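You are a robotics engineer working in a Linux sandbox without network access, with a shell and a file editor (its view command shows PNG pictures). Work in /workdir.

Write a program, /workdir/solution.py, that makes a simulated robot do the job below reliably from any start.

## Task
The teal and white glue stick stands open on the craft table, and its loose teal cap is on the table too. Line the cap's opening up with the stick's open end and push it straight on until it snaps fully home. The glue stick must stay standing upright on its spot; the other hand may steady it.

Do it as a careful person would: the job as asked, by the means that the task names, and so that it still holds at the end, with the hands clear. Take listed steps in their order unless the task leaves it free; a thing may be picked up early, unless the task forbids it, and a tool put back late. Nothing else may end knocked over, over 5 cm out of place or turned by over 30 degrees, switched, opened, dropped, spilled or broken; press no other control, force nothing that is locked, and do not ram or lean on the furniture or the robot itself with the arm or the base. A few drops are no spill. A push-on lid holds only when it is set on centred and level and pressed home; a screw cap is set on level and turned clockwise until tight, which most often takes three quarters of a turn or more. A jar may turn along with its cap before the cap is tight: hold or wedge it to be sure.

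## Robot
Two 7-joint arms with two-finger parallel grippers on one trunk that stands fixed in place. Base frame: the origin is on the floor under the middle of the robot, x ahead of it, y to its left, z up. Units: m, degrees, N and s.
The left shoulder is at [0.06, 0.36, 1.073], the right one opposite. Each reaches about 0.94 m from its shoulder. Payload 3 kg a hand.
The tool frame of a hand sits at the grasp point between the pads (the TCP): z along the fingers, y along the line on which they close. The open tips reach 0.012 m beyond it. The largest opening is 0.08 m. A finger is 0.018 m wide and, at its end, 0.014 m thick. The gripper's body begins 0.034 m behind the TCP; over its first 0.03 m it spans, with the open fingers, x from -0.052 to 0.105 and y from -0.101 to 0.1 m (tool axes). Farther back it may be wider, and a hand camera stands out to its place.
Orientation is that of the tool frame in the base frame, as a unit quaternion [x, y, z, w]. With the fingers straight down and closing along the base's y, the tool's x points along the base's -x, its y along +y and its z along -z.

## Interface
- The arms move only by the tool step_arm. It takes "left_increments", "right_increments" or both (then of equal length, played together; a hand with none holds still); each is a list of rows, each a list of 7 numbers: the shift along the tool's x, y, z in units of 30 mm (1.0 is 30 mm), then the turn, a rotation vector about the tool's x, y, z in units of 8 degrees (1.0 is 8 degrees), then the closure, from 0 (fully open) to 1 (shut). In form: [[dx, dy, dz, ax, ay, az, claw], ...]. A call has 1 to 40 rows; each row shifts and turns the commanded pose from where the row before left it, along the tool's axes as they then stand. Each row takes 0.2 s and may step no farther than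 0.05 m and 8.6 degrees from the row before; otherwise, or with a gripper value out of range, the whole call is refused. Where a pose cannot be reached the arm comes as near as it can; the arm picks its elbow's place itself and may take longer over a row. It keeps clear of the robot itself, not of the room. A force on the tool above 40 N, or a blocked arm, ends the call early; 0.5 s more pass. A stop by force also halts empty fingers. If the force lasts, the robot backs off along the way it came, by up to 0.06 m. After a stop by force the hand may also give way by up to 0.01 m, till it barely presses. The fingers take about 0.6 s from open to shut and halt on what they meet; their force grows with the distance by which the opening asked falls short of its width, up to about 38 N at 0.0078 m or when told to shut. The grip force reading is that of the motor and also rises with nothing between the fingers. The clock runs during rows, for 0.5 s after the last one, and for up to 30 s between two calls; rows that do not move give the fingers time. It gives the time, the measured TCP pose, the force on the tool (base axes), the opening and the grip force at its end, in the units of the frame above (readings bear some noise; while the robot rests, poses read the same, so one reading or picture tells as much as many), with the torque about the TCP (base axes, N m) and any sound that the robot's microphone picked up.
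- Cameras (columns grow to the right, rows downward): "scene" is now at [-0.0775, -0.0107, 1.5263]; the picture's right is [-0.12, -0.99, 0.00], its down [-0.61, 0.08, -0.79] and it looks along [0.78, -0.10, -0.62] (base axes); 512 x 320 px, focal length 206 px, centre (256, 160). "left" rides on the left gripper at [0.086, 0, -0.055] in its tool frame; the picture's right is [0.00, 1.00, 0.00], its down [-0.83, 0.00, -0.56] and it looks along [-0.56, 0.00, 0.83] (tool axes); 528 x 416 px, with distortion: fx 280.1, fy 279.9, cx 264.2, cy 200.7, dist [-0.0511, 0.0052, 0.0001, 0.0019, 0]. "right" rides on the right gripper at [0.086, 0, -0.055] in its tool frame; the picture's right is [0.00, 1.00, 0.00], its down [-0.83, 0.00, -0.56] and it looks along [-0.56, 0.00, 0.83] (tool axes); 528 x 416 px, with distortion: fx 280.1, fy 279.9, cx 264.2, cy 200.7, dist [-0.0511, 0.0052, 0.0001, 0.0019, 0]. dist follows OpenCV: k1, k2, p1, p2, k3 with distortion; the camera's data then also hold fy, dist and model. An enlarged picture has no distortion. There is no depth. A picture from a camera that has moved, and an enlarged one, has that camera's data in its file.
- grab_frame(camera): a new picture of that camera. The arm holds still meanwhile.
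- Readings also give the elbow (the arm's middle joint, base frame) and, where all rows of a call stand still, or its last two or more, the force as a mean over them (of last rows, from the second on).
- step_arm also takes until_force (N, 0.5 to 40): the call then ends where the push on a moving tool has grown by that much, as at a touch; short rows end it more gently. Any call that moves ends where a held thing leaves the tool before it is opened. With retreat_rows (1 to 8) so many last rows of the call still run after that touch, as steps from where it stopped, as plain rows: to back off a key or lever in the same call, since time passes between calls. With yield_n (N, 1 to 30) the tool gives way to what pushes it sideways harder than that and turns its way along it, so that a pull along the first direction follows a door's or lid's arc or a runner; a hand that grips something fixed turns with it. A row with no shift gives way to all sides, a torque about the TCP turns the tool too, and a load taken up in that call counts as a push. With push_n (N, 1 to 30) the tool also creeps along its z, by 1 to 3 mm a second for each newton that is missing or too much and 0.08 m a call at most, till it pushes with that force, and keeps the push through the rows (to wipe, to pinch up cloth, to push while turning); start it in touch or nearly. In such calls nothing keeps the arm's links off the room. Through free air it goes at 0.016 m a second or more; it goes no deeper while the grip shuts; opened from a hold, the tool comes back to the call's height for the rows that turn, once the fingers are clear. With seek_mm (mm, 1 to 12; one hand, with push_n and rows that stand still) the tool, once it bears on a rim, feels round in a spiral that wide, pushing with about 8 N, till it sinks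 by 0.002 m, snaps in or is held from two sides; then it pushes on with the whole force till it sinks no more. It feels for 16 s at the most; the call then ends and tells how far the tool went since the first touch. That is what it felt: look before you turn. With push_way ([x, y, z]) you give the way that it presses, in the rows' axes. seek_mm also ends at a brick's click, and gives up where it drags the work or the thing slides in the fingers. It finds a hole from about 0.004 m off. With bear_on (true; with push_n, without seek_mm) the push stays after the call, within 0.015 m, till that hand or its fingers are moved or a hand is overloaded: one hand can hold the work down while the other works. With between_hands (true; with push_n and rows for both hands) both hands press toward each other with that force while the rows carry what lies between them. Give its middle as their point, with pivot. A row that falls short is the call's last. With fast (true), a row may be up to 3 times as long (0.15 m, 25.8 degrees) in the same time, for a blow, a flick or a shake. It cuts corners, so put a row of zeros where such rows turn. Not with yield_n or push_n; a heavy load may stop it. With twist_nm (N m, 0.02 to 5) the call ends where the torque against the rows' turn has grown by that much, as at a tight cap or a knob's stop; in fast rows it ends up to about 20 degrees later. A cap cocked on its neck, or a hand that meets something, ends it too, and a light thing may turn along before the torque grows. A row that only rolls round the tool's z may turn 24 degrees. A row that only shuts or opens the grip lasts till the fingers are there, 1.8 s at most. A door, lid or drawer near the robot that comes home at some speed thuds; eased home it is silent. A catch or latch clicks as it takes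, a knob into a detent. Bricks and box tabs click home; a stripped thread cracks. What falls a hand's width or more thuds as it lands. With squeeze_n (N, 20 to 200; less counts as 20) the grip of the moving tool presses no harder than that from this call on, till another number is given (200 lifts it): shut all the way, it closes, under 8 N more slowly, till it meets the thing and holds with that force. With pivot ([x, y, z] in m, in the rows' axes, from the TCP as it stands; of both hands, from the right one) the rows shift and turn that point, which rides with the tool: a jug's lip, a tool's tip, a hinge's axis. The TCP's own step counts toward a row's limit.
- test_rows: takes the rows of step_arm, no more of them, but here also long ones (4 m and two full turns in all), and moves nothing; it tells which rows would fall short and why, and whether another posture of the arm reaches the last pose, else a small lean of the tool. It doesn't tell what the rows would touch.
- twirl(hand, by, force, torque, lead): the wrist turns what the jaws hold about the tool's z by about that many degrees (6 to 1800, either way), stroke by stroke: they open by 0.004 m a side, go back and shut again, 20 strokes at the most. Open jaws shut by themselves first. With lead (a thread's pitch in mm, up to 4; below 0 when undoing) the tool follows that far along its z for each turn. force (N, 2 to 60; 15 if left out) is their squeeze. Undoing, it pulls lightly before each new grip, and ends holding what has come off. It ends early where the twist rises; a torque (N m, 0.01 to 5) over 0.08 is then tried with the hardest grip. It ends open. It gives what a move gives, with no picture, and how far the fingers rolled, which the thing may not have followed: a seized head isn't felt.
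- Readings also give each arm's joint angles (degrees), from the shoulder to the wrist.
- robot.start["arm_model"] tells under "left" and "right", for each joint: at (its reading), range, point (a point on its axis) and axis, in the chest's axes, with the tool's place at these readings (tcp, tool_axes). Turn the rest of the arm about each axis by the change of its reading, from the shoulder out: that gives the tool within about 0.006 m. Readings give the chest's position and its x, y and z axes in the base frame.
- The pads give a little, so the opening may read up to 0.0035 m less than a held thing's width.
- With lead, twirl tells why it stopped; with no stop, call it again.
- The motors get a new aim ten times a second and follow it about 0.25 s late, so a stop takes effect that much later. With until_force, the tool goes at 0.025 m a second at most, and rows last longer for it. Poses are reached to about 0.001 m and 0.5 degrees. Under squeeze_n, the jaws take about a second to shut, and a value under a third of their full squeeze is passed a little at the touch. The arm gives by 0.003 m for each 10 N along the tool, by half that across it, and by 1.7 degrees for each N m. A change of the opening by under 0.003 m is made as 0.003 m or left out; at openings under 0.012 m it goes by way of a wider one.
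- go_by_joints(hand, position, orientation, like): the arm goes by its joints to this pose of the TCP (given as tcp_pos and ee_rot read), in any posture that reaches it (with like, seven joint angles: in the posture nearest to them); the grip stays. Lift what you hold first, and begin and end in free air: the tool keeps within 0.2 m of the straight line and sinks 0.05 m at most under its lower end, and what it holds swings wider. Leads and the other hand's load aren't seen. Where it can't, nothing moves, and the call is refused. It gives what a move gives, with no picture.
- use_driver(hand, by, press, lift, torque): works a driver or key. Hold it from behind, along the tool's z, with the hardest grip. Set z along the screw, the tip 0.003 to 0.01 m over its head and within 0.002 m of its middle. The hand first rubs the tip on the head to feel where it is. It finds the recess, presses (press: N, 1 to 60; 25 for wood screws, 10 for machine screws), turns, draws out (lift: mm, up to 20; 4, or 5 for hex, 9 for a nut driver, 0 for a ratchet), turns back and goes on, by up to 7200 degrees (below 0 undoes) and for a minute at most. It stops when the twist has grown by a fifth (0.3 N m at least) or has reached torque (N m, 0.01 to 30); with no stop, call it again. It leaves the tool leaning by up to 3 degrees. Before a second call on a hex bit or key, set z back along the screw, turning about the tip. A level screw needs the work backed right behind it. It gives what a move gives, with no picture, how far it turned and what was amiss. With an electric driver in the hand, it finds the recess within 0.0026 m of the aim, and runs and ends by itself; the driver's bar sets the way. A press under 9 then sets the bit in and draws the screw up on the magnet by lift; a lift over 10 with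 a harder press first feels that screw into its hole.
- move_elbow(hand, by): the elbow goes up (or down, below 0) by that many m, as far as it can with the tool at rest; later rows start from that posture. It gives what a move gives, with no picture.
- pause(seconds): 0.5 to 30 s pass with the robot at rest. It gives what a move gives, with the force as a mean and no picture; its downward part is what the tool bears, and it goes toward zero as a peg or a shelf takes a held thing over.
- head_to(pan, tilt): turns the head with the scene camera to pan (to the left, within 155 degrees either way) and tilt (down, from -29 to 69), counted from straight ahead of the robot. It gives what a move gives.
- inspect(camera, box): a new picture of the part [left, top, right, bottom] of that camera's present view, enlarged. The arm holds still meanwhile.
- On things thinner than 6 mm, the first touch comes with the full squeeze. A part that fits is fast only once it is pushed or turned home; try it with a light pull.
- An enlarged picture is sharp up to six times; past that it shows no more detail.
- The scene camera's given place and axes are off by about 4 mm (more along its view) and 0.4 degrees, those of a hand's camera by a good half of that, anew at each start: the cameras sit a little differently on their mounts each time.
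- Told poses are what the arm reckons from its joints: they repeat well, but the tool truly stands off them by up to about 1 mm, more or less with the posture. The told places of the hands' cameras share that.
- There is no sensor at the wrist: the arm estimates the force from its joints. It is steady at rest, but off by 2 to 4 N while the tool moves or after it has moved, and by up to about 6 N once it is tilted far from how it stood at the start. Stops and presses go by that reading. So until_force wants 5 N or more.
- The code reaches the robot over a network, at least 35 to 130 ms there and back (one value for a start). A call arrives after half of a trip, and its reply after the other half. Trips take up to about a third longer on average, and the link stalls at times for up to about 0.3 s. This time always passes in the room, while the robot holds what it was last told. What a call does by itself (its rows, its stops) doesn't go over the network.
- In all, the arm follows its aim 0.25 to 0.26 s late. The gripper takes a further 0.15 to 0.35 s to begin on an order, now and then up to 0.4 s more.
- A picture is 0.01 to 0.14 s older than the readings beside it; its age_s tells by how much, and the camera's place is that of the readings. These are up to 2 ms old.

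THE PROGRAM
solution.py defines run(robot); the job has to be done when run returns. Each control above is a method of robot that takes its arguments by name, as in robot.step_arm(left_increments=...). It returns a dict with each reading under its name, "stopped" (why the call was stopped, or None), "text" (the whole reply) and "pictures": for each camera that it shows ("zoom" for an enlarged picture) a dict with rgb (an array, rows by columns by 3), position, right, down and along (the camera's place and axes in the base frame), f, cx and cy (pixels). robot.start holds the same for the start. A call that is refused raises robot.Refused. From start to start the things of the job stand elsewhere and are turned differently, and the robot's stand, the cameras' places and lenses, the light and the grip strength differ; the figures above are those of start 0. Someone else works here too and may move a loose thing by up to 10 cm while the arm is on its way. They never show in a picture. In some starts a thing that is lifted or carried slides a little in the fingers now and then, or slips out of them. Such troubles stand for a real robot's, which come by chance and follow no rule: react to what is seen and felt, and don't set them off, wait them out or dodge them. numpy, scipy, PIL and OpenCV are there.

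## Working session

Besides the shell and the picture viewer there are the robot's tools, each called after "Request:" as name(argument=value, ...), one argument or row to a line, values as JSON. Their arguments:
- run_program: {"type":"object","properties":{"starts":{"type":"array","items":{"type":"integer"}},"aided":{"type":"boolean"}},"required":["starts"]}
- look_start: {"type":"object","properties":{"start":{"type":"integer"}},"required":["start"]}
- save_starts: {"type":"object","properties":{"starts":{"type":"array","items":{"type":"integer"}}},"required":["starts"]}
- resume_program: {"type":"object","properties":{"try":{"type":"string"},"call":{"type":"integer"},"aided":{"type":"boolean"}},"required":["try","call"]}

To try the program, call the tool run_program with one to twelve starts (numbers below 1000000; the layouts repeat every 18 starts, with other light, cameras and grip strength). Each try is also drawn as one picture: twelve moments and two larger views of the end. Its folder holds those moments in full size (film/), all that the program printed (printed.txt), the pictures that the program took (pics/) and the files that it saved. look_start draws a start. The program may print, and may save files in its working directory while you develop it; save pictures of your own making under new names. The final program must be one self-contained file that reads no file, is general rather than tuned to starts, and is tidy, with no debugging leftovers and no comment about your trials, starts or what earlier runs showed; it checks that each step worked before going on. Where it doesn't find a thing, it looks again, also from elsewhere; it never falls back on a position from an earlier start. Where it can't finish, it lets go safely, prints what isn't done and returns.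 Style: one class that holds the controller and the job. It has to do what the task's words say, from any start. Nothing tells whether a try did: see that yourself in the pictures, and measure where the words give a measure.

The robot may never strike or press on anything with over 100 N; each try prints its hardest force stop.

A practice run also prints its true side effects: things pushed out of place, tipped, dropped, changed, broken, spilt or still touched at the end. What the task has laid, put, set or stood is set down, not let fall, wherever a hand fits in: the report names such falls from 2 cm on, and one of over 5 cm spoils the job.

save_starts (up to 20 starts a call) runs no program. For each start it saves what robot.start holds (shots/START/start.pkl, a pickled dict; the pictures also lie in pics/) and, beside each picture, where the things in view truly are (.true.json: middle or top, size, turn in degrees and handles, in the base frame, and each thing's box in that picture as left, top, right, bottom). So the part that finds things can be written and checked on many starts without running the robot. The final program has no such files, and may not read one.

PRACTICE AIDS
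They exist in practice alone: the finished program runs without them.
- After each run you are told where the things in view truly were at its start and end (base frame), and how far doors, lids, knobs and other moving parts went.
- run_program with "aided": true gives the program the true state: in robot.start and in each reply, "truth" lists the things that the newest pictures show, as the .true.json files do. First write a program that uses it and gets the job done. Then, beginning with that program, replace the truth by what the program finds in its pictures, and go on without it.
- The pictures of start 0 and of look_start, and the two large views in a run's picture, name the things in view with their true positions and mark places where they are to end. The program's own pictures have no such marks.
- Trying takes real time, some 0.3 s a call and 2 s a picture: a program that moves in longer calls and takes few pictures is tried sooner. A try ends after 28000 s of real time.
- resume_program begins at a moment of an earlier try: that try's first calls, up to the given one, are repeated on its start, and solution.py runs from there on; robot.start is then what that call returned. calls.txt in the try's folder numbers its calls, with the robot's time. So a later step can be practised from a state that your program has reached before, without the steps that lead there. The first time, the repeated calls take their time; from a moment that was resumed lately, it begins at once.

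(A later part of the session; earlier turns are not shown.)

```bash
cd /workdir; ls; wc -l core.py; cat core.py | head -420
```

```text
callpic.py
close.pkl
core.py
core_v0.py
core_v1.py
dev_bias.py
dev_build.py
dev_chart.py
dev_close.py
dev_close2.py
dev_col.py
dev_cover.py
dev_cover2.py
dev_det.py
dev_dims.py
dev_dims2.py
dev_fit.py
dev_grid.py
dev_lamp.py
dev_leak.py
dev_leak2.py
dev_peck.py
dev_plan.py
dev_pose.py
dev_set.py
dev_sum.sh
devtail.py
ev.sh
exp1.py
exp2.py
exp3.py
exp4.py
fits.pkl
mont.py
pics
runs
shots
solution.py
start0
vis.py
xlib.py
1033 core.py
"""Picks up the loose cap and presses it onto the standing glue stick."""
from types import SimpleNamespace

import cv2
import numpy as np
from scipy import ndimage
from scipy.spatial.transform import Rotation

UP = np.array([0.0, 0.0, 1.0])
HANDS = ("left", "right")

# Turned profiles, from the foot up: radius, height, colour of the face that follows.
TEAL, WHITE, CREASE = 0, 1, 2
STICK = np.array([
    (0.01245, 0.0000, TEAL), (0.01285, 0.0123, WHITE), (0.0129, 0.0150, TEAL),
    (0.0129, 0.0263, WHITE), (0.0129, 0.0460, TEAL), (0.0129, 0.0602, WHITE),
    (0.01255, 0.0622, WHITE), (0.01094, 0.0622, WHITE), (0.01087, 0.0723, WHITE), (0.0, 0.0723, WHITE)])
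CAP = np.array([(0.01256, 0.0, TEAL), (0.01256, 0.0246, TEAL), (0.01154, 0.026, TEAL), (0.0, 0.026, TEAL)])
UPTURNED_CAP = np.array([(0.01154, 0.0, TEAL), (0.01256, 0.0014, TEAL), (0.01256, 0.026, WHITE),
                         (0.011, 0.026, TEAL), (0.0, 0.026, TEAL)])
RADIUS, STICK_HEIGHT, SEAT_HEIGHT, CAP_HEIGHT = 0.0125, 0.0723, 0.0628, 0.026
CAPPED = np.vstack([STICK[:6], CAP + (0, SEAT_HEIGHT, 0)])
TABLE_HEIGHT = 0.76     # nominal; measured again in every close look
CELL = 0.005            # of the map of the table top
GRID = np.moveaxis(np.mgrid[0.3:1.05:CELL, -0.7:0.7:CELL, 0:1], 0, -1)[:, :, 0]

# The hand, in its tool frame. Boxes are (low corner, high corner).
CAMERA_AT = np.array([0.086, 0.0, -0.055])
CAMERA_AXES = np.array([[0.0, -0.827, -0.563], [1.0, 0.0, 0.0], [0.0, -0.563, 0.827]])
FINGER_SWEEP = np.array([(x, y, z) for x in (-0.012, 0.012) for y in (0.018, 0.068) for z in (-0.05, 0.014)])
HAND_BOXES = np.array([
    [(-0.024, -0.104, -0.060), (0.024, 0.104, -0.034)],     # body, front
    [(-0.032, -0.104, -0.130), (0.032, 0.104, -0.060)],     # body, rear
    [(-0.052, -0.017, -0.082), (-0.028, 0.017, -0.043)],    # box on the back
    [(0.073, -0.013, -0.084), (0.110, 0.013, -0.049)],      # camera
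    [(0.030, -0.006, -0.100), (0.085, 0.006, -0.068)],      # camera strut
    [(-0.011, -0.048, -0.034), (0.011, 0.048, -0.012)],     # finger roots, half open
    [(-0.009, -0.036, -0.012), (0.009, 0.036, 0.012)]])     # finger tips, half open
WRIST_BEHIND, WRIST_ASIDE, ARM_LENGTH = 0.207, 0.088, 0.719
OPEN, HALF_OPEN, SHUT = 0.0, 0.48, 1.0
GRIP_FORCE = 30
GRIP_HEIGHT = 0.019     # of the TCP over the cap's rim
CARRY_HEIGHT = 0.044    # of the TCP over the table, away from the stick
TRAVEL_HEIGHT = 0.115   # of the TCP over the table; a held cap clears the stick
HOVER = 0.025           # of the cap's rim over the neck while both are measured
MOST_PUSH = 31.0
TILTS = np.arange(-45.0, 31, 5)     # the hand clears the table at these
TURNS = np.arange(-100.0, 191, 10)  # the wrist's range, inward from straight away from the shoulder
# Close looks in order of preference, as (turn, tilt).
LOOKS = ((0, 30.0), (-40, 10.0), (40, 10.0), (-80, 15.0), (80, 15.0), (0, -25.0), (125, 15.0))
# Aims for successive touches on the neck, as (ahead, sideways), with a fresh look before each group.
TOUCHES = 0.0003 * np.array([[(0, 0), (0.5, 0), (-0.5, 0)], [(0, 0), (1, 0), (-1, 0)], [(0.5, 1), (0.5, -1), (2, 0)],
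                             [(-0.5, 1), (-0.5, -1), (-2, 0)], [(3, 0), (-3, 0), (0, 0)]])
ROUNDS, IDLE_ROUNDS = 40, 7     # the most rounds in all, and in a row without getting hold of the cap


class GlueStickCapper:
    """Controller and job. A hand's pose is (position, yaw, tilt): the jaws always close
    level, yaw is the heading away from the camera and tilt swings the fingers that way."""

    def __init__(self, robot):
        self.robot = robot
        self.state = robot.start
        chest = np.array(robot.start["chest position"])
        self.shoulder = {h: chest + robot.start["arm_model"][h]["point"][1] for h in HANDS}
        self.aim = {h: self.tool(h) for h in HANDS}
        self.yaw = {h: 0.0 for h in HANDS}
        self.tilt = {h: 0.0 for h in HANDS}
        self.claw = {h: OPEN for h in HANDS}
        self.mount = {h: np.zeros(3) for h in HANDS + ("scene",)}
        self.white = {c: self.white_balance(p["rgb"]) for c, p in robot.start["pictures"].items()}
        self.table = TABLE_HEIGHT
        self.stick = None
        self.cap = None
        self.grip = None
        self.bare = np.zeros(GRID.shape[:2], bool)
        self.setbacks = 0
        self.idle_rounds = 0
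        self.doubts = []        # places where a close look did not bear out a cap
        self.approach = None    # how a hand last brought the cap to the stick
        self.snapped = False

    # ---------------------------------------------------------------- geometry

    @staticmethod
    def unit(v):
        return v / np.maximum(np.linalg.norm(v, axis=-1, keepdims=True), 1e-12)

    @staticmethod
    def frame(yaw, tilt):
        return Rotation.from_euler("ZY", [yaw, 180 - tilt], degrees=True).as_matrix()

    @staticmethod
    def heading(yaw):
        return np.array([np.cos(np.radians(yaw)), np.sin(np.radians(yaw)), 0.0])

    @staticmethod
    def angle(axes, other_axes):
        return np.degrees(Rotation.from_matrix(axes.T @ other_axes).magnitude())

    def pitch(self, axis, yaw):
        """How far an axis leans from upright, in the sense in which a hand at this yaw tilts."""
        return np.degrees(np.arctan2(-axis @ self.heading(yaw), axis[2]))

    def basis(self, axis):
        first = self.unit(np.cross(axis, np.eye(3)[np.argmin(np.abs(axis))]))
        return np.column_stack([first, np.cross(axis, first), axis])

    def bearing(self, hand, point):
        way = point - self.shoulder[hand]
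        return np.degrees(np.arctan2(way[1], way[0]))

    def turned(self, hand, point, turn):
        """The yaw that lies so far inward of the line from the shoulder to a point."""
        return self.bearing(hand, point) + (turn if hand == "right" else -turn)

    def slack(self, hand, position, axes):
        """How much farther the arm could stretch than this pose needs."""
        way = self.shoulder[hand] - position + WRIST_BEHIND * axes[:, 2]
        along = way @ axes[:, 2]
        return ARM_LENGTH - np.hypot(along, np.linalg.norm(way - along * axes[:, 2]) - WRIST_ASIDE)

    def within_reach(self, hand, position, axes, spare):
        """The position, drawn in toward the shoulder as far as the arm needs."""
        inward = self.unit((self.shoulder[hand] - position) * [1, 1, 0])
        for _ in range(100):
            if self.slack(hand, position, axes) >= spare:
                break
            position = position + 0.004 * inward
        return position

    def sight_gap(self, eye, point):
        """How near the line of sight to a point passes the stick's axis."""
        way, column = point - eye, self.stick + np.outer(np.arange(0, STICK_HEIGHT, 0.004), UP) - eye
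        return np.linalg.norm(column - np.outer((column @ way / (way @ way)).clip(0, 1), way), axis=1).min()

    def clearance(self, position, axes):
        """The gap between the stick and a hand that comes straight down to this pose."""
        heights = np.arange(STICK_HEIGHT - RADIUS / 2, -0.06, -0.005)
        column = (self.stick + np.outer(heights, UP) - position) @ axes
        outside = np.maximum(HAND_BOXES[:, :1] - column, column - HAND_BOXES[:, 1:]).clip(0)
        return np.linalg.norm(outside, axis=2).min() - RADIUS

    # ------------------------------------------------------------------ motion

    def tool(self, hand):
        return (np.array(self.state[f"{hand}_tcp_pos"]),
                Rotation.from_quat(self.state[f"{hand}_ee_rot"]).as_matrix())

    def rows(self, hand, poses):
        position, axes = self.aim[hand]
        rows = []
        for next_position, next_axes in poses:
            turn = Rotation.from_matrix(axes.T @ next_axes).as_rotvec(degrees=True)
            rows.append(np.r_[(next_position - position) @ axes / 0.03, turn / 8, self.claw[hand]].tolist())
            position, axes = next_position, next_axes
        return rows

    def path(self, hand, waypoints, step, turn=7.0):
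        """Poses through the waypoints, drawn in toward the shoulder where they are out of reach."""
        position, yaw, tilt = self.aim[hand][0], self.yaw[hand], self.tilt[hand]
        poses = []
        for goal, goal_yaw, goal_tilt in waypoints:
            count = int(np.ceil(max(np.linalg.norm(goal - position) / step,
                                    np.hypot(goal_yaw - yaw, goal_tilt - tilt) / turn, 1e-6)))
            for share in np.arange(1, count + 1) / count:
                axes = self.frame(yaw + share * (goal_yaw - yaw), tilt + share * (goal_tilt - tilt))
                point = position + share * (goal - position)
                poses.append((self.within_reach(hand, point, axes, 0.004) if share < 1 else point, axes))
            position, yaw, tilt = goal, goal_yaw, goal_tilt
        return poses

    def play(self, hand, poses, **options):
        """Runs the poses; returns why the arm stopped early, or None."""
        for first in range(0, len(poses), 40):
            part = poses[first:first + 40]
            self.state = self.robot.step_arm(**{f"{hand}_increments": self.rows(hand, part)}, **options)
            self.aim[hand] = part[-1]
            self.snapped |= "snap" in str(self.state.get("heard"))
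            if self.state["stopped"]:
                self.resume(hand, part)
                return self.state["stopped"]
        return None

    def resume(self, hand, poses):
        """Takes the pose where the arm is as the one that later rows start from."""
        position, axes = self.tool(hand)
        if max(self.angle(axes, planned) for _, planned in poses) < 1.5:
            axes = poses[-1][1]
        self.aim[hand] = position, axes
        heading = np.degrees(np.arctan2(-axes[0, 1], axes[1, 1]))
        middle = self.turned(hand, position, TURNS.mean())
        self.yaw[hand] = middle + (heading - middle + 180) % 360 - 180
        self.tilt[hand] = np.degrees(np.arctan2(-axes[2, 0], -axes[2, 2]))

    def move(self, hand, *waypoints, step=0.035, **options):
        poses = self.path(hand, waypoints, step)
        self.yaw[hand], self.tilt[hand] = waypoints[-1][1:]
        return self.play(hand, poses + poses[-1:], **options)

    def shift(self, hand, by, **options):
        return self.move(hand, (self.aim[hand][0] + by, self.yaw[hand], self.tilt[hand]), **options)

    def follow(self, hand, waypoints, step):
        """Goes through the waypoints and makes sure of having reached the last."""
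        for _ in range(2):
            stopped = self.move(hand, *waypoints, step=step)
            if stopped:
                raise RuntimeError(f"the {hand} hand was stopped on its way: {stopped}")
            reached, axes = self.tool(hand)
            if np.linalg.norm(reached - waypoints[-1][0]) < 0.004 and self.angle(axes, self.aim[hand][1]) < 2:
                return
            self.resume(hand, [self.aim[hand]])
            waypoints = waypoints[-1:]
        raise RuntimeError(f"the {hand} hand cannot reach where it has to go")

    def travel(self, hand, position, yaw, tilt):
        """Takes an empty hand up and over to a pose, higher than the stick all the way."""
        here, lowest = self.aim[hand][0], self.table + TRAVEL_HEIGHT
        waypoints = [(np.r_[position[:2], max(position[2], lowest)], yaw, tilt)]
        if here[2] < lowest - 0.004:
            waypoints.insert(0, (np.r_[here[:2], lowest], self.yaw[hand], self.tilt[hand]))
        self.follow(hand, waypoints, 0.035)

    def carry(self, hand, position, yaw, tilt):
        """Takes the held cap to a pose, low over the table wherever the stick is not in the way."""
        start, goal = np.r_[self.aim[hand][0], self.yaw[hand], self.tilt[hand]], np.r_[position, yaw, tilt]
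        count = 2 + int(max(np.linalg.norm((goal - start)[:2]) / 0.018, np.linalg.norm((goal - start)[3:]) / 7))
        way = np.linspace(start, goal, count)
        way[1:-1, 2] = self.table + CARRY_HEIGHT
        for index, pose in enumerate(way):
            axes = self.frame(*pose[3:])
            if 0 < index < count - 1:
                pose[:3] = self.within_reach(hand, pose[:3], axes, 0.006)
            pose[2] = max(pose[2], self.table + CARRY_HEIGHT)
            while pose[2] < self.table + TRAVEL_HEIGHT - 0.002 and self.clearance(pose[:3], axes) < 0.035:
                pose[2] += 0.002
        apart = np.abs(np.subtract.outer(np.arange(count), np.arange(count)))
        way[:, 2] = (way[:, 2] - 0.016 * apart).max(1)
        self.follow(hand, [(pose[:3], *pose[3:]) for pose in (*way, goal)], 0.025)

    def lower(self, hand, position):
        """Goes slowly down to a position; True if the hand meets something before it is there."""
        return bool(self.shift(hand, position - self.tool(hand)[0], step=0.005, until_force=9))

    def set_claw(self, hand, closure, **options):
        self.claw[hand] = closure
        self.play(hand, [self.aim[hand]] * 4, **options)

    def park(self, hand):
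        spot = self.shoulder[hand] * [1, 1.1, 0] + [0.42, 0, self.table + 0.28]
        if np.linalg.norm(self.aim[hand][0] - spot) > 0.02:
            self.travel(hand, spot, 0.0, 0.0)

    def clear_way(self, hand):
        self.park(HANDS[1 - HANDS.index(hand)])

    # ---------------------------------------------------------------- pictures

    @staticmethod
    def white_balance(rgb):
        pixels = rgb[::3, ::3].reshape(-1, 3).astype(np.float32)
        ratios = pixels / np.maximum(pixels[:, 1:2], 1)
        grey = (np.abs(ratios - 1) < 0.25).all(1) & (pixels[:, 1] > 20) & (pixels[:, 1] < 130)
        return np.median(ratios[grey], 0) if grey.any() else np.ones(3, np.float32)

    def view(self, camera, picture):
        axes = Rotation.from_matrix(np.column_stack([picture[k] for k in ("right", "down", "along")])).as_matrix()
        image = picture["rgb"].astype(np.float32) / self.white[camera]
        red, green, blue = np.moveaxis(cv2.GaussianBlur(image, (0, 0), 0.6), 2, 0)
        depth = (green - red) / (green + 12)
        hue = (blue - red) / np.maximum(green - red, 1)
        teal = ((depth - 0.12) / 0.2).clip(0, 1) * ((0.5 - np.abs(hue - 0.95)) / 0.15).clip(0, 1)
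        return SimpleNamespace(
            camera=camera, eye=np.array(picture["position"]) + axes @ self.mount[camera], axes=axes,
            focal=np.array([picture["f"], picture.get("fy", picture["f"])]),
            centre=np.array([picture["cx"], picture["cy"]]) - 0.5, size=np.array(image.shape[1::-1]),
            dist=np.array(picture.get("dist", np.zeros(5)), float), image=image, teal=teal,
            glare=((np.minimum(green, blue) - 150) / 40).clip(0, 1) * (1 - teal))

    def wide(self, camera):
        return self.view(camera, self.robot.grab_frame(camera=camera)["pictures"][camera])

    def lens(self, camera):
        """The camera as it stands now, without taking a picture."""
        if camera not in HANDS:
            return self.wide(camera)
        lens = self.view(camera, self.robot.start["pictures"][camera])
        position, axes = self.tool(camera)
        lens.axes = axes @ CAMERA_AXES
        lens.eye = position + axes @ CAMERA_AT + lens.axes @ self.mount[camera]
        return lens

    def zoom(self, camera, points, margin):
        """An enlarged picture of the points and a margin round them; None if they are out of view."""
        lens = self.lens(camera)
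        pixels = self.project(lens, points)
        pad = margin * lens.focal[0] / np.linalg.norm(points.mean(0) - lens.eye)
        half = np.maximum(np.ptp(pixels, axis=0) / 2 + pad, lens.size / 12)
        middle = (pixels.min(0) + pixels.max(0)) / 2
        if (middle < 5).any() or (middle > lens.size - 5).any():
            return None
        box = np.r_[(middle - half).clip(0), np.minimum(middle + half, lens.size)].round().astype(int)
        return self.view(camera, self.robot.inspect(camera=camera, box=box.tolist())["pictures"]["zoom"])

    @staticmethod
    def project(view, points):
        local = (points - view.eye) @ view.axes
        x, y = np.moveaxis(local[..., :2] / np.maximum(local[..., 2:], 1e-3), -1, 0)
        k1, k2, p1, p2, k3 = view.dist
        r2 = np.minimum(x * x + y * y, 3.0)
        scale = 1 + r2 * (k1 + r2 * (k2 + r2 * k3))
        return view.centre + view.focal * np.stack([x * scale + 2 * p1 * x * y + p2 * (r2 + 2 * x * x),
                                                    y * scale + 2 * p2 * x * y + p1 * (r2 + 2 * y * y)], -1)

    @staticmethod
    def ray(view, pixel):
        """The line of sight through a pixel, one unit long along the camera's axis."""
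        flat = ((pixel - view.centre) / view.focal).reshape(1, 1, 2)
        return view.axes @ np.r_[cv2.undistortPoints(flat, np.eye(3), view.dist).ravel(), 1.0]

    def at_height(self, view, pixel, height):
        ray = self.ray(view, pixel)
        return view.eye + ray * (height - view.eye[2]) / min(ray[2], -1e-3)

    @staticmethod
    def sample(image, pixels):
        pixels = pixels.astype(np.float32)
        return cv2.remap(image, pixels[..., 0], pixels[..., 1], cv2.INTER_LINEAR, borderMode=cv2.BORDER_REPLICATE)

    @staticmethod
    def blot_out(mask, pixels):
        cv2.fillConvexPoly(mask, cv2.convexHull(pixels.reshape(-1, 2).clip(-5000, 5000).astype(np.int32)), 0)

    # ------------------------------------------------ matching shapes to pictures

    def rings(self, shape, foot, axis):
        angles = np.linspace(0, 2 * np.pi, 24, endpoint=False)
        circle = np.column_stack([np.cos(angles), np.sin(angles)]) @ self.basis(axis)[:, :2].T
        return foot + shape[:, 0, None, None] * circle + shape[:, 1, None, None] * axis

    def match(self, view, shape, foot, axis, span):
        """Slides the shape's colour pattern over the picture by up to span metres.
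        Returns the best score (1 is perfect) and the pixel that the foot moves to."""
        rings = self.project(view, self.rings(shape, foot, axis))
        per_metre = view.focal[0] / max((foot - view.eye) @ view.axes[:, 2], 0.03)
        border, slide = max(2, int(0.003 * per_metre)), max(2, int(span * per_metre))
        corner = np.floor(rings.min((0, 1))).astype(int) - border
        size = np.ceil(rings.max((0, 1))).astype(int) + border + 1 - corner
        if size.max() > 3 * view.size.max():
            return 0.0, self.project(view, foot)
        fine = int(np.ceil(60 / (2 * RADIUS * per_metre)))
        canvas = np.zeros((size[1] * fine, size[0] * fine, 3), np.uint8)
        for i in range(len(shape) - 1):
            corners = (rings[i:i + 2].reshape(-1, 2) - corner + 0.5) * fine - 0.5
            paint = (1, 0, 1) if shape[i, 2] == TEAL else (0, 1, 1)
            cv2.fillConvexPoly(canvas, cv2.convexHull((corners * 16).astype(np.int32)), paint, shift=4)
        canvas = cv2.resize(canvas.astype(np.float32), size.tolist(), interpolation=cv2.INTER_AREA)
        teal, white, body = cv2.split(canvas)
        rest = (cv2.dilate(body, np.ones((2 * border + 1,) * 2, np.uint8)) - teal).clip(0)

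        def mean_under(image, mask):
            window = cv2.warpAffine(image, np.c_[np.eye(2), slide - corner], (size + 2 * slide).tolist())
            return cv2.matchTemplate(window, mask ** 2 / max((mask ** 2).sum(), 1), cv2.TM_CCORR)

        inside = mean_under(view.teal, teal)
        scores = inside - mean_under(view.teal, rest)
        if white.any():
            red = np.ascontiguousarray(view.image[..., 0])
            scores *= (2.5 - 2.5 * mean_under(red, teal) / (mean_under(red, white) + 1)).clip(0, 1)
        else:
            glare = 0.7 * mean_under(view.glare, teal) - 0.3 * mean_under(view.glare, rest)
            scores += (5 * inside).clip(0, 1) * glare
        _, score, _, best = cv2.minMaxLoc(scores)
        return score, self.project(view, foot) + best - slide

    @staticmethod
    def pierces(shape, eye, points):
        """Whether the lines of sight through the points cut the body (all in the body's frame)."""
        way = points - eye
        nearest = -(way[:, :2] @ eye[:2]) / np.maximum((way[:, :2] ** 2).sum(1), 1e-12)
        rise = np.where(np.abs(way[:, 2]) < 1e-9, 1e-9, way[:, 2])
        hit = np.zeros(len(points), bool)
        for (r0, h0, _), (r1, h1, _) in zip(shape, shape[1:]):
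            if h1 - h0 > 1e-3:
                ends = np.sort([(h0 + 2e-4 - eye[2]) / rise, (h1 - 2e-4 - eye[2]) / rise], axis=0)
                inside = eye + way * nearest.clip(*ends)[:, None]
                hit |= np.hypot(inside[:, 0], inside[:, 1]) < min(r0, r1) - 4e-4
        return hit

    def outline(self, shape, eye):
        """The edges seen from the eye, in the body's frame: points, tangents,
        directions toward the side that has the edge's colour, and that colour."""
        radius, height = shape[:, 0], shape[:, 1]
        slope = np.vstack([[1.0, 0.0], self.unit(np.diff(shape[:, :2], axis=0))])
        colour = np.r_[shape[0, 2], shape[:, 2]]
        angles = np.radians(np.arange(0, 360, 4))
        out = np.column_stack([np.cos(angles), np.sin(angles), 0 * angles])
        edges = []

        def add(points, tangents, inward, kind, keep):
            edges.append([np.broadcast_to(a, points.shape)[keep] for a in (points, tangents, inward)]
                         + [np.full(keep.sum(), kind)])

        for i in range(len(shape) - 1):
            ring, tangents = radius[i] * out + height[i] * UP, np.cross(UP, out)
            sight = self.unit(eye - ring)
            below, above = [(sight * (s[1] * out - s[0] * UP)).sum(1) for s in slope[i:i + 2]]
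            down, up = -slope[i, 0] * out - slope[i, 1] * UP, slope[i + 1, 0] * out + slope[i + 1, 1] * UP
            free = ~self.pierces(shape, eye, ring)
            add(ring, tangents, down, colour[i], (below > 0) & (above < 0) & free)
            add(ring, tangents, up, colour[i + 1], (below < 0) & (above > 0) & free)
            if colour[i] != colour[i + 1]:
                facing = (below > 0.3 * np.hypot(sight[:, 0], sight[:, 1])) & (above > 0)
                add(ring, tangents, down if colour[i] == TEAL else up, TEAL, facing)
            elif radius[i + 1] == 0:
                add(ring, tangents, up, CREASE, (below > 0) & (above > 0.1))
            length, distance = height[i + 1] - height[i], np.hypot(eye[0], eye[1])
            if length > 0.003 and distance > 1.5 * radius[i]:
                share = np.arange(0.0008, length - 0.0005, 0.0008)[:, None] / length
```

```bash
cd /workdir; sed -n 420,740p core.py
```

```text
                share = np.arange(0.0008, length - 0.0005, 0.0008)[:, None] / length
                for side in (-1, 1):
                    angle = np.arctan2(eye[1], eye[0]) + side * np.arccos(radius[i] / distance)
                    flank = np.array([np.cos(angle), np.sin(angle), 0])
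                    line = (radius[i] + share * (radius[i + 1] - radius[i])) * flank + (height[i] + share * length) * UP
                    add(line, UP, -flank, colour[i + 1], ~self.pierces(shape, eye, line))
        return [np.concatenate(part) for part in zip(*edges)]

    def find_edges(self, view, shape, foot, axes, reach):
        """Looks for each edge of the shape within reach pixels across it."""
        points, tangents, inward, kind = self.outline(shape, (view.eye - foot) @ axes)
        pixels = self.project(view, foot + points @ axes.T)
        along = self.unit(self.project(view, foot + (points + 1e-4 * tangents) @ axes.T) - pixels)
        across = along[:, ::-1] * [-1, 1]
        step = self.project(view, foot + (points + 1e-4 * inward) @ axes.T) - pixels
        across *= np.sign((step * across).sum(1, keepdims=True))
        shown = ((pixels > 4) & (pixels < view.size - 5)).all(1)
        if shown.sum() < 30:
            return None
        points, pixels, along, across, kind = (a[shown] for a in (points, pixels, along, across, kind[:, None]))
        offsets = np.arange(-reach - 4, reach + 4.1, 0.5)
        lines = pixels[:, None] + offsets[:, None] * across[:, None]
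        profiles = np.mean([self.sample(view.image, lines + k * along[:, None]) for k in range(-2, 3)], 0)
        change = 2 * ndimage.gaussian_filter1d(profiles, 2.0, axis=1, order=1)[:, 7:-7]
        offsets, strength = offsets[7:-7], np.linalg.norm(change, axis=2)
        fitting = np.select([kind == TEAL, kind == WHITE],
                            [2 * (change[..., 1] - change[..., 0]), change.sum(2) / 1.7], strength)
        merit = np.minimum(fitting, 12) * (1 - 0.5 * (offsets / reach) ** 2) + 0.1 * fitting
        peak = (strength[:, 1:-1] >= strength[:, 2:]) & (strength[:, 1:-1] >= strength[:, :-2])
        row, best = np.arange(len(points)), np.where(peak, merit[:, 1:-1], -1).argmax(1) + 1
        before, top, after = (strength[row, best + k] for k in (-1, 0, 1))
        offset = offsets[best] + 0.25 * (before - after) / np.minimum(before - 2 * top + after, -1e-6)
        found = peak[row, best - 1] & (fitting[row, best] > 3)
        if found.sum() < 30:
            return None
        return SimpleNamespace(points=points[found], pixels=(pixels + offset[:, None] * across)[found],
                               across=across[found], weight=np.minimum(top[found] / 15, 1), sought=len(points))

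    def fit(self, view, shape, foot, axis, lean=0.004, height=0.02, reaches=(12, 8, 5, 3, 2)):
        """Moves the shape onto the picture's edges. lean (radians) and height (m) say how far its
        axis and its height may be off. The result's quality is the share of edges that agree."""
        axes = self.basis(axis)
        firmness = np.diag(1 / np.array([0.02, 0.02, height, lean, lean]) ** 2)
        total = np.zeros(5)
        for reach in reaches:
            edges = self.find_edges(view, shape, foot, axes, reach)
            if edges is None:
                return SimpleNamespace(foot=foot, axis=axis, quality=0.0)

            def swung(x):
                return Rotation.from_rotvec(axes[:, :2] @ x[3:]).as_matrix() @ axes

            def misses(x):
                pixels = self.project(view, foot + x[:3] + edges.points @ swung(x).T)
                return ((pixels - edges.pixels) * edges.across).sum(1)

            x = np.zeros(5)
            miss = misses(x)
            slopes = np.column_stack([(misses(d) - miss) / 1e-5 for d in np.eye(5) * 1e-5])
            for scale in reach / np.array([1, 2, 4, 4, 4]):
                weight = edges.weight / (1 + ((miss + slopes @ x) / scale) ** 2) / 4
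                x = -np.linalg.solve(slopes.T @ (weight[:, None] * slopes) + firmness,
                                     slopes.T @ (weight * miss) + firmness @ total)
            quality = (np.abs(misses(x)) < 1.2).sum() / edges.sought
            foot, axes, total = foot + x[:3], swung(x), total + x
        return SimpleNamespace(foot=foot, axis=axes[:, 2], quality=quality)

    def locate(self, view, shape, foot, axis, span, **freedom):
        """The shape's pose in a picture, from a guess that is up to span metres off."""
        if shape is CAP and axis[2] < -0.7:
            found = self.locate(view, UPTURNED_CAP, foot + CAP_HEIGHT * axis, -axis, span, **freedom)
            found.foot, found.axis = found.foot + CAP_HEIGHT * found.axis, -found.axis
            return found
        score, pixel = self.match(view, shape, foot, axis, span)
        matched = view.eye + self.ray(view, pixel) * ((foot - view.eye) @ view.axes[:, 2])
        found = self.best(self.fit(view, shape, start, axis, **freedom) for start in (matched, foot))
        if found.quality < 0.6 and score > 0.3:
            nearby = [matched + view.axes @ self.heading(yaw) * 0.0018 for yaw in range(30, 360, 60)]
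            found = self.best([found] + [self.fit(view, shape, start, axis, **freedom) for start in nearby])
        found.score = score
        return found

    @staticmethod
    def best(fits):
        return max(fits, key=lambda found: found.quality)

    def locate_askew(self, view, foot, axis, span):
        """The cap's pose where it may also lean well away from the guess."""
        middle, sideways = foot + CAP_HEIGHT / 2 * axis, self.basis(axis)[:, :2]
        axes = [self.unit(axis + sideways @ (a, b)) for a in (-0.3, 0, 0.3) for b in (-0.3, 0, 0.3)]
        return self.best(self.locate(view, CAP, middle - CAP_HEIGHT / 2 * way, way, span, lean=0.2) for way in axes)

    def measure(self, camera, shape, foot, axis, span=0.01, **freedom):
        view = self.zoom(camera, self.rings(shape, foot, axis).reshape(-1, 3), span)
        if view is None:
            return SimpleNamespace(foot=foot, axis=axis, quality=0.0, score=0.0, view=None)
        found = self.locate(view, shape, foot, axis, span, **freedom)
        found.view = view
        return found

    # -------------------------------------------------------------- the search

    def candidates(self, view, shape, heights):
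        """Places on the table where the picture has the shape's colours, as (score, foot)."""
        teal = (view.teal > 0.5).astype(np.uint8)
        if shape is CAP:
            self.blot_out(teal, self.project(view, self.rings(STICK, self.stick, UP)))
        count, _, stats, middles = cv2.connectedComponentsWithStats(teal)
        found = []
        for label in range(1, count):
            for height in heights:
                point = self.at_height(view, middles[label], self.table + height)
                near = min(np.linalg.norm((point - self.shoulder[h])[:2]) for h in HANDS) < 0.97
                area = stats[label, cv2.CC_STAT_AREA] * ((point - view.eye) @ view.axes[:, 2] / view.focal[0]) ** 2
                if near and 4e-5 < area < 4e-3:
                    score, pixel = self.match(view, shape, point - height * UP, UP, 0.01)
                    found.append((score, self.at_height(view, pixel, self.table)))
        return found

    def confirm(self, views, shape, heights, ruled_out=lambda view, foot: False):
        """The foot of the likeliest candidate that still has the shape when enlarged."""
        ranked = [(score - 0.25 * (view.camera == "scene"), view, foot)
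                  for view in views for score, foot in self.candidates(view, shape, heights)
                  if score > 0.3 and not ruled_out(view, foot)]
        for _, view, foot in sorted(ranked, key=lambda entry: -entry[0])[:4]:
            close = self.zoom(view.camera, self.rings(shape, foot, UP).reshape(-1, 3), 0.015)
            if close is not None:
                score, pixel = self.match(close, shape, foot, UP, 0.012)
                if score > (0.45 if shape is CAP else 0.55):
                    return self.at_height(close, pixel, self.table)
        return None

    def not_the_cap(self, view, foot):
        """Whether what looks like a cap at this foot is a part of the stick, or has twice failed a close look."""
        beyond = view.eye + 2 * (foot + CAP_HEIGHT / 2 * UP - view.eye)
        doubted = sum(np.linalg.norm(foot - place) < 0.03 for place in self.doubts)
        return doubted > 1 or self.sight_gap(view.eye, beyond) < 1.15 * RADIUS

    def lookouts(self):
        """Yields the cameras worth a picture, moving them to new places each time."""
        yield HANDS + ("scene",)
        if self.grip is not None:
            hand = min(HANDS, key=lambda h: np.linalg.norm(self.stick - self.shoulder[h]))
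            self.clear_way(hand)
            for turn in (70, -70):
                self.look_from(hand, self.stick, turn, -5.0, distance=0.22)
                yield (hand,)
        for ahead, inward, yaw in ((0.50, 0.28, 0), (0.56, 0.0, 25), (0.52, 0.05, -35), (0.36, 0.25, 0)):
            for hand, side in (("right", 1), ("left", -1)):
                self.clear_way(hand)
                spot = self.shoulder[hand] * [1, 1, 0] + [ahead, side * inward, self.table + 0.24]
                self.travel(hand, spot, side * yaw, 0.0)
                yield (hand,)

    def chart(self, view):
        """Maps as bare table what has the top's colour and hangs together with what is known to be table."""
        points, unhidden = GRID + self.table * UP, np.ones(view.image.shape[:2], np.uint8)
        for side in (-1, 1):
            finger = (FINGER_SWEEP * (1, side, 1) - CAMERA_AT) @ CAMERA_AXES @ view.axes.T
            self.blot_out(unhidden, self.project(view, view.eye + finger))
        pixels = self.project(view, points)
        steep = self.unit(view.eye - points)[..., 2] > 0.5
        shown = steep & ((pixels > 0) & (pixels < view.size - 1)).all(2) & (self.sample(unhidden, pixels) > 0)
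        beside = np.min([np.linalg.norm(points - foot, axis=2) for foot in (self.stick, self.cap.foot)], 0) < 0.04
        known = shown & (self.bare | beside)
        if known.sum() > 100:
            colours = self.sample(cv2.GaussianBlur(view.image, (0, 0), 1.0), pixels) + 20
            ratios = np.log(colours / np.median(colours[known], 0))
            alike = (ratios.min(2) > -0.8) & (ratios.max(2) < 0.5) & (np.ptp(ratios, axis=2) < 0.15)
            labels = ndimage.label(shown & alike)[0]
            self.bare |= (labels > 0) & (labels == np.bincount(labels[known]).argmax())

    def survey(self, with_cap=True):
        """Finds the stick, and the cap on the table, to within a centimetre or so.
        Until the cap has been handled it also maps the table, looking on till it knows a free place."""
        stick, cap, hand_views = None, None, []
        for cameras in self.lookouts():
            views = [self.wide(camera) for camera in cameras]
            hand_views += [view for view in views if view.camera in HANDS]
            if stick is None:
                stick = self.confirm(views, STICK, (0.008, 0.02, 0.035, 0.053))
            if stick is None:
                continue
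            self.stick = stick
            if not with_cap:
                return
            if cap is None:
                cap = self.confirm(views, CAP, (CAP_HEIGHT / 2,), self.not_the_cap)
            if cap is None:
                continue
            self.cap = SimpleNamespace(foot=cap, axis=UP)
            if self.grip is not None:
                return
            for view in 2 * hand_views:
                self.chart(view)
            if self.free_spot() is not None:
                return
        if cap is None:
            self.doubts.clear()
            raise RuntimeError("the stick was not found standing" if stick is None else "the cap was not found")

    # ------------------------------------------------------------- close looks

    def viewpoint(self, hand, point, turn, tilt, distance=0.14):
        """The pose in which the hand's camera sees a point from close by, with the fingers higher than the stick."""
        yaw = self.turned(hand, point, turn)
        axes = self.frame(yaw, tilt)
        sight = axes @ CAMERA_AXES @ self.unit(np.array([0, -0.12, 1]))
        position = point - axes @ CAMERA_AT
        distance = max(distance, (self.table + TRAVEL_HEIGHT - position[2]) / -sight[2])
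        return self.within_reach(hand, position - distance * sight, axes, 0.012), yaw, tilt

    def look_from(self, hand, point, turn, tilt, distance=0.14):
        self.travel(hand, *self.viewpoint(hand, point, turn, tilt, distance))

    def open_looks(self, hand, point):
        """The close looks at a point; those in which the stick hides it come last."""
        def hidden(look):
            position, yaw, tilt = self.viewpoint(hand, point, *look)
            return max(0, round((0.026 - self.sight_gap(position + self.frame(yaw, tilt) @ CAMERA_AT, point)) / 0.004))

        return sorted([(turn + 12 * (self.setbacks % 3), tilt) for turn, tilt in LOOKS], key=hidden)

    def hollowness(self, view, centre, axis):
        """How much darker an end of the cap is inside than at its edge (0 for the closed end)."""
        rings = self.rings(np.array([(0.0113, 0), (0.0117, 0), (0.0121, 0), (0.0075, 0), (0.009, 0)]), centre, axis)
        light = self.sample(view.image, self.project(view, rings)).mean(2)
        return 1 - np.median(light[3:].mean(0) / (light[:3].max(0) + 1))

    def read_pose(self, views, middle):
        """The cap as each view shows it, whether it stands, lies or is upside down."""
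        def fits(axis):
            lean = 0.004 if axis[2] else 0.15
            return [self.locate(view, CAP, middle - CAP_HEIGHT / 2 * axis, axis, 0.02, lean=lean) for view in views]

        def quality(found):
            return np.mean([one.quality for one in found])

        best = fits(UP)
        if quality(best) < 0.75:
            best = max([best] + [fits(self.heading(yaw)) for yaw in range(0, 180, 20)], key=quality)
        facing = [one.axis @ self.unit(view.eye - middle) for one, view in zip(best, views)]
        index = np.argmax(np.abs(facing))
        near_end = best[index].foot + CAP_HEIGHT * best[index].axis * (facing[index] > 0)
        flip = (self.hollowness(views[index], near_end, best[index].axis) > 0.25) == (facing[index] > 0)
        axis = self.unit(np.mean([one.axis for one in best], 0) * [1, 1, 0]) if best[0].axis[2] < 0.7 else UP
        return best if axis is UP and not flip else fits(-axis if flip else axis)

    def study_cap(self, hand):
        """Measures the cap from three sides, which also shows how the camera sits on the hand."""
        middle, views = self.cap.foot + CAP_HEIGHT / 2 * self.cap.axis, []
        self.doubts.append(middle)
        for count, look in enumerate(self.open_looks(hand, middle)):
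            if len(views) == 3 or count - len(views) == 2:
                break
            self.look_from(hand, middle, *look)
            found = self.measure(hand, CAP, middle - CAP_HEIGHT / 2 * UP, UP, span=0.02)
            if found.score > 0.3:
                views.append(found.view)
        if len(views) < 2:
            raise RuntimeError("the cap is not where it was seen")
        clear = [(view, one) for view, one in zip(views, self.read_pose(views, middle)) if one.quality > 0.35]
        if len(clear) < 2:
            raise RuntimeError("what was taken for the cap does not have its shape")
        views, sightings = zip(*clear)
        model = np.vstack([np.c_[np.eye(3), -view.axes] for view in views])
        seen = np.concatenate([one.foot for one in sightings])
        prior = np.c_[np.zeros((3, 3)), np.eye(3)] * (1.0 if self.mount[hand].any() else 0.1)
        solution = np.linalg.lstsq(np.vstack([model, prior]), np.r_[seen, 0, 0, 0], rcond=None)[0]
        if np.abs(model @ solution - seen).max() > 0.003:
            raise RuntimeError("the looks at the cap do not agree")
        self.doubts.clear()
        self.mount[hand] = self.mount[hand] + solution[3:]
        self.cap = SimpleNamespace(foot=solution[:3], axis=self.unit(np.mean([one.axis for one in sightings], 0)))
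        if self.cap.axis[2] > 0.9:
            self.table = self.stick[2] = solution[2]

    def study_stick(self, hand):
        for turn in (0, 45):
            self.look_from(hand, self.stick + STICK_HEIGHT / 2 * UP, turn, 15.0)
            found = self.measure(hand, STICK, self.stick, UP, span=0.02)
            if found.quality > 0.4:
                self.stick = found.foot
                return
        raise RuntimeError("the stick is not where it was seen")

    def cap_on_stick(self, hand):
        """The cap, if a close look shows it seated or perched on the upright stick; otherwise None."""
        for turn, tilt in ((0, 25.0), (35, 15.0), (-35, 15.0)):
            self.look_from(hand, self.stick + SEAT_HEIGHT * UP, turn, tilt)
            view = self.zoom(hand, self.rings(CAPPED, self.stick, UP).reshape(-1, 3), 0.015)
            if view is None:
                continue
            stick = self.best(self.locate(view, shape, self.stick, UP, 0.01, lean=0.05) for shape in (CAPPED, STICK))
            if stick.quality < 0.35 or stick.axis[2] < 0.995:
                continue
            self.stick = stick.foot
            cap = self.fit(view, CAP, stick.foot + SEAT_HEIGHT * UP, UP)
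            if cap.quality < 0.7:
                cap = self.best([cap, self.locate_askew(view, stick.foot + STICK_HEIGHT * UP, UP, 0.01)])
            if cap.quality > 0.55 and cap.foot[2] > stick.foot[2] + SEAT_HEIGHT - 0.004:
                return cap
        return None

    # ---------------------------------------------------------------- planning

    def postures(self, hand, position, tilts):
        """The usable ways to hold the hand at a position, each with a cost for its awkwardness."""
        beside_stick = 0.01 < np.linalg.norm((position - self.stick)[:2]) < 0.2
        found = []
        for tilt in tilts:
            for turn in TURNS:
                yaw = self.turned(hand, position, turn)
                axes = self.frame(yaw, tilt)
                slack = min(self.slack(hand, position + lift * UP, axes) for lift in (0, 0.05))
                gap = self.clearance(position, axes) if beside_stick and slack > 0 else 1.0
                if slack > 0.006 and gap > 0.003:
                    cost = abs(turn) / 90 + max(0, 1 - slack / 0.03) ** 2 * 3 + max(0, 1 - gap / 0.02) ** 2 * 6
                    found.append(SimpleNamespace(cost=cost, yaw=yaw, tilt=tilt, axes=axes))
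        return sorted(found, key=lambda posture: posture.cost)
```

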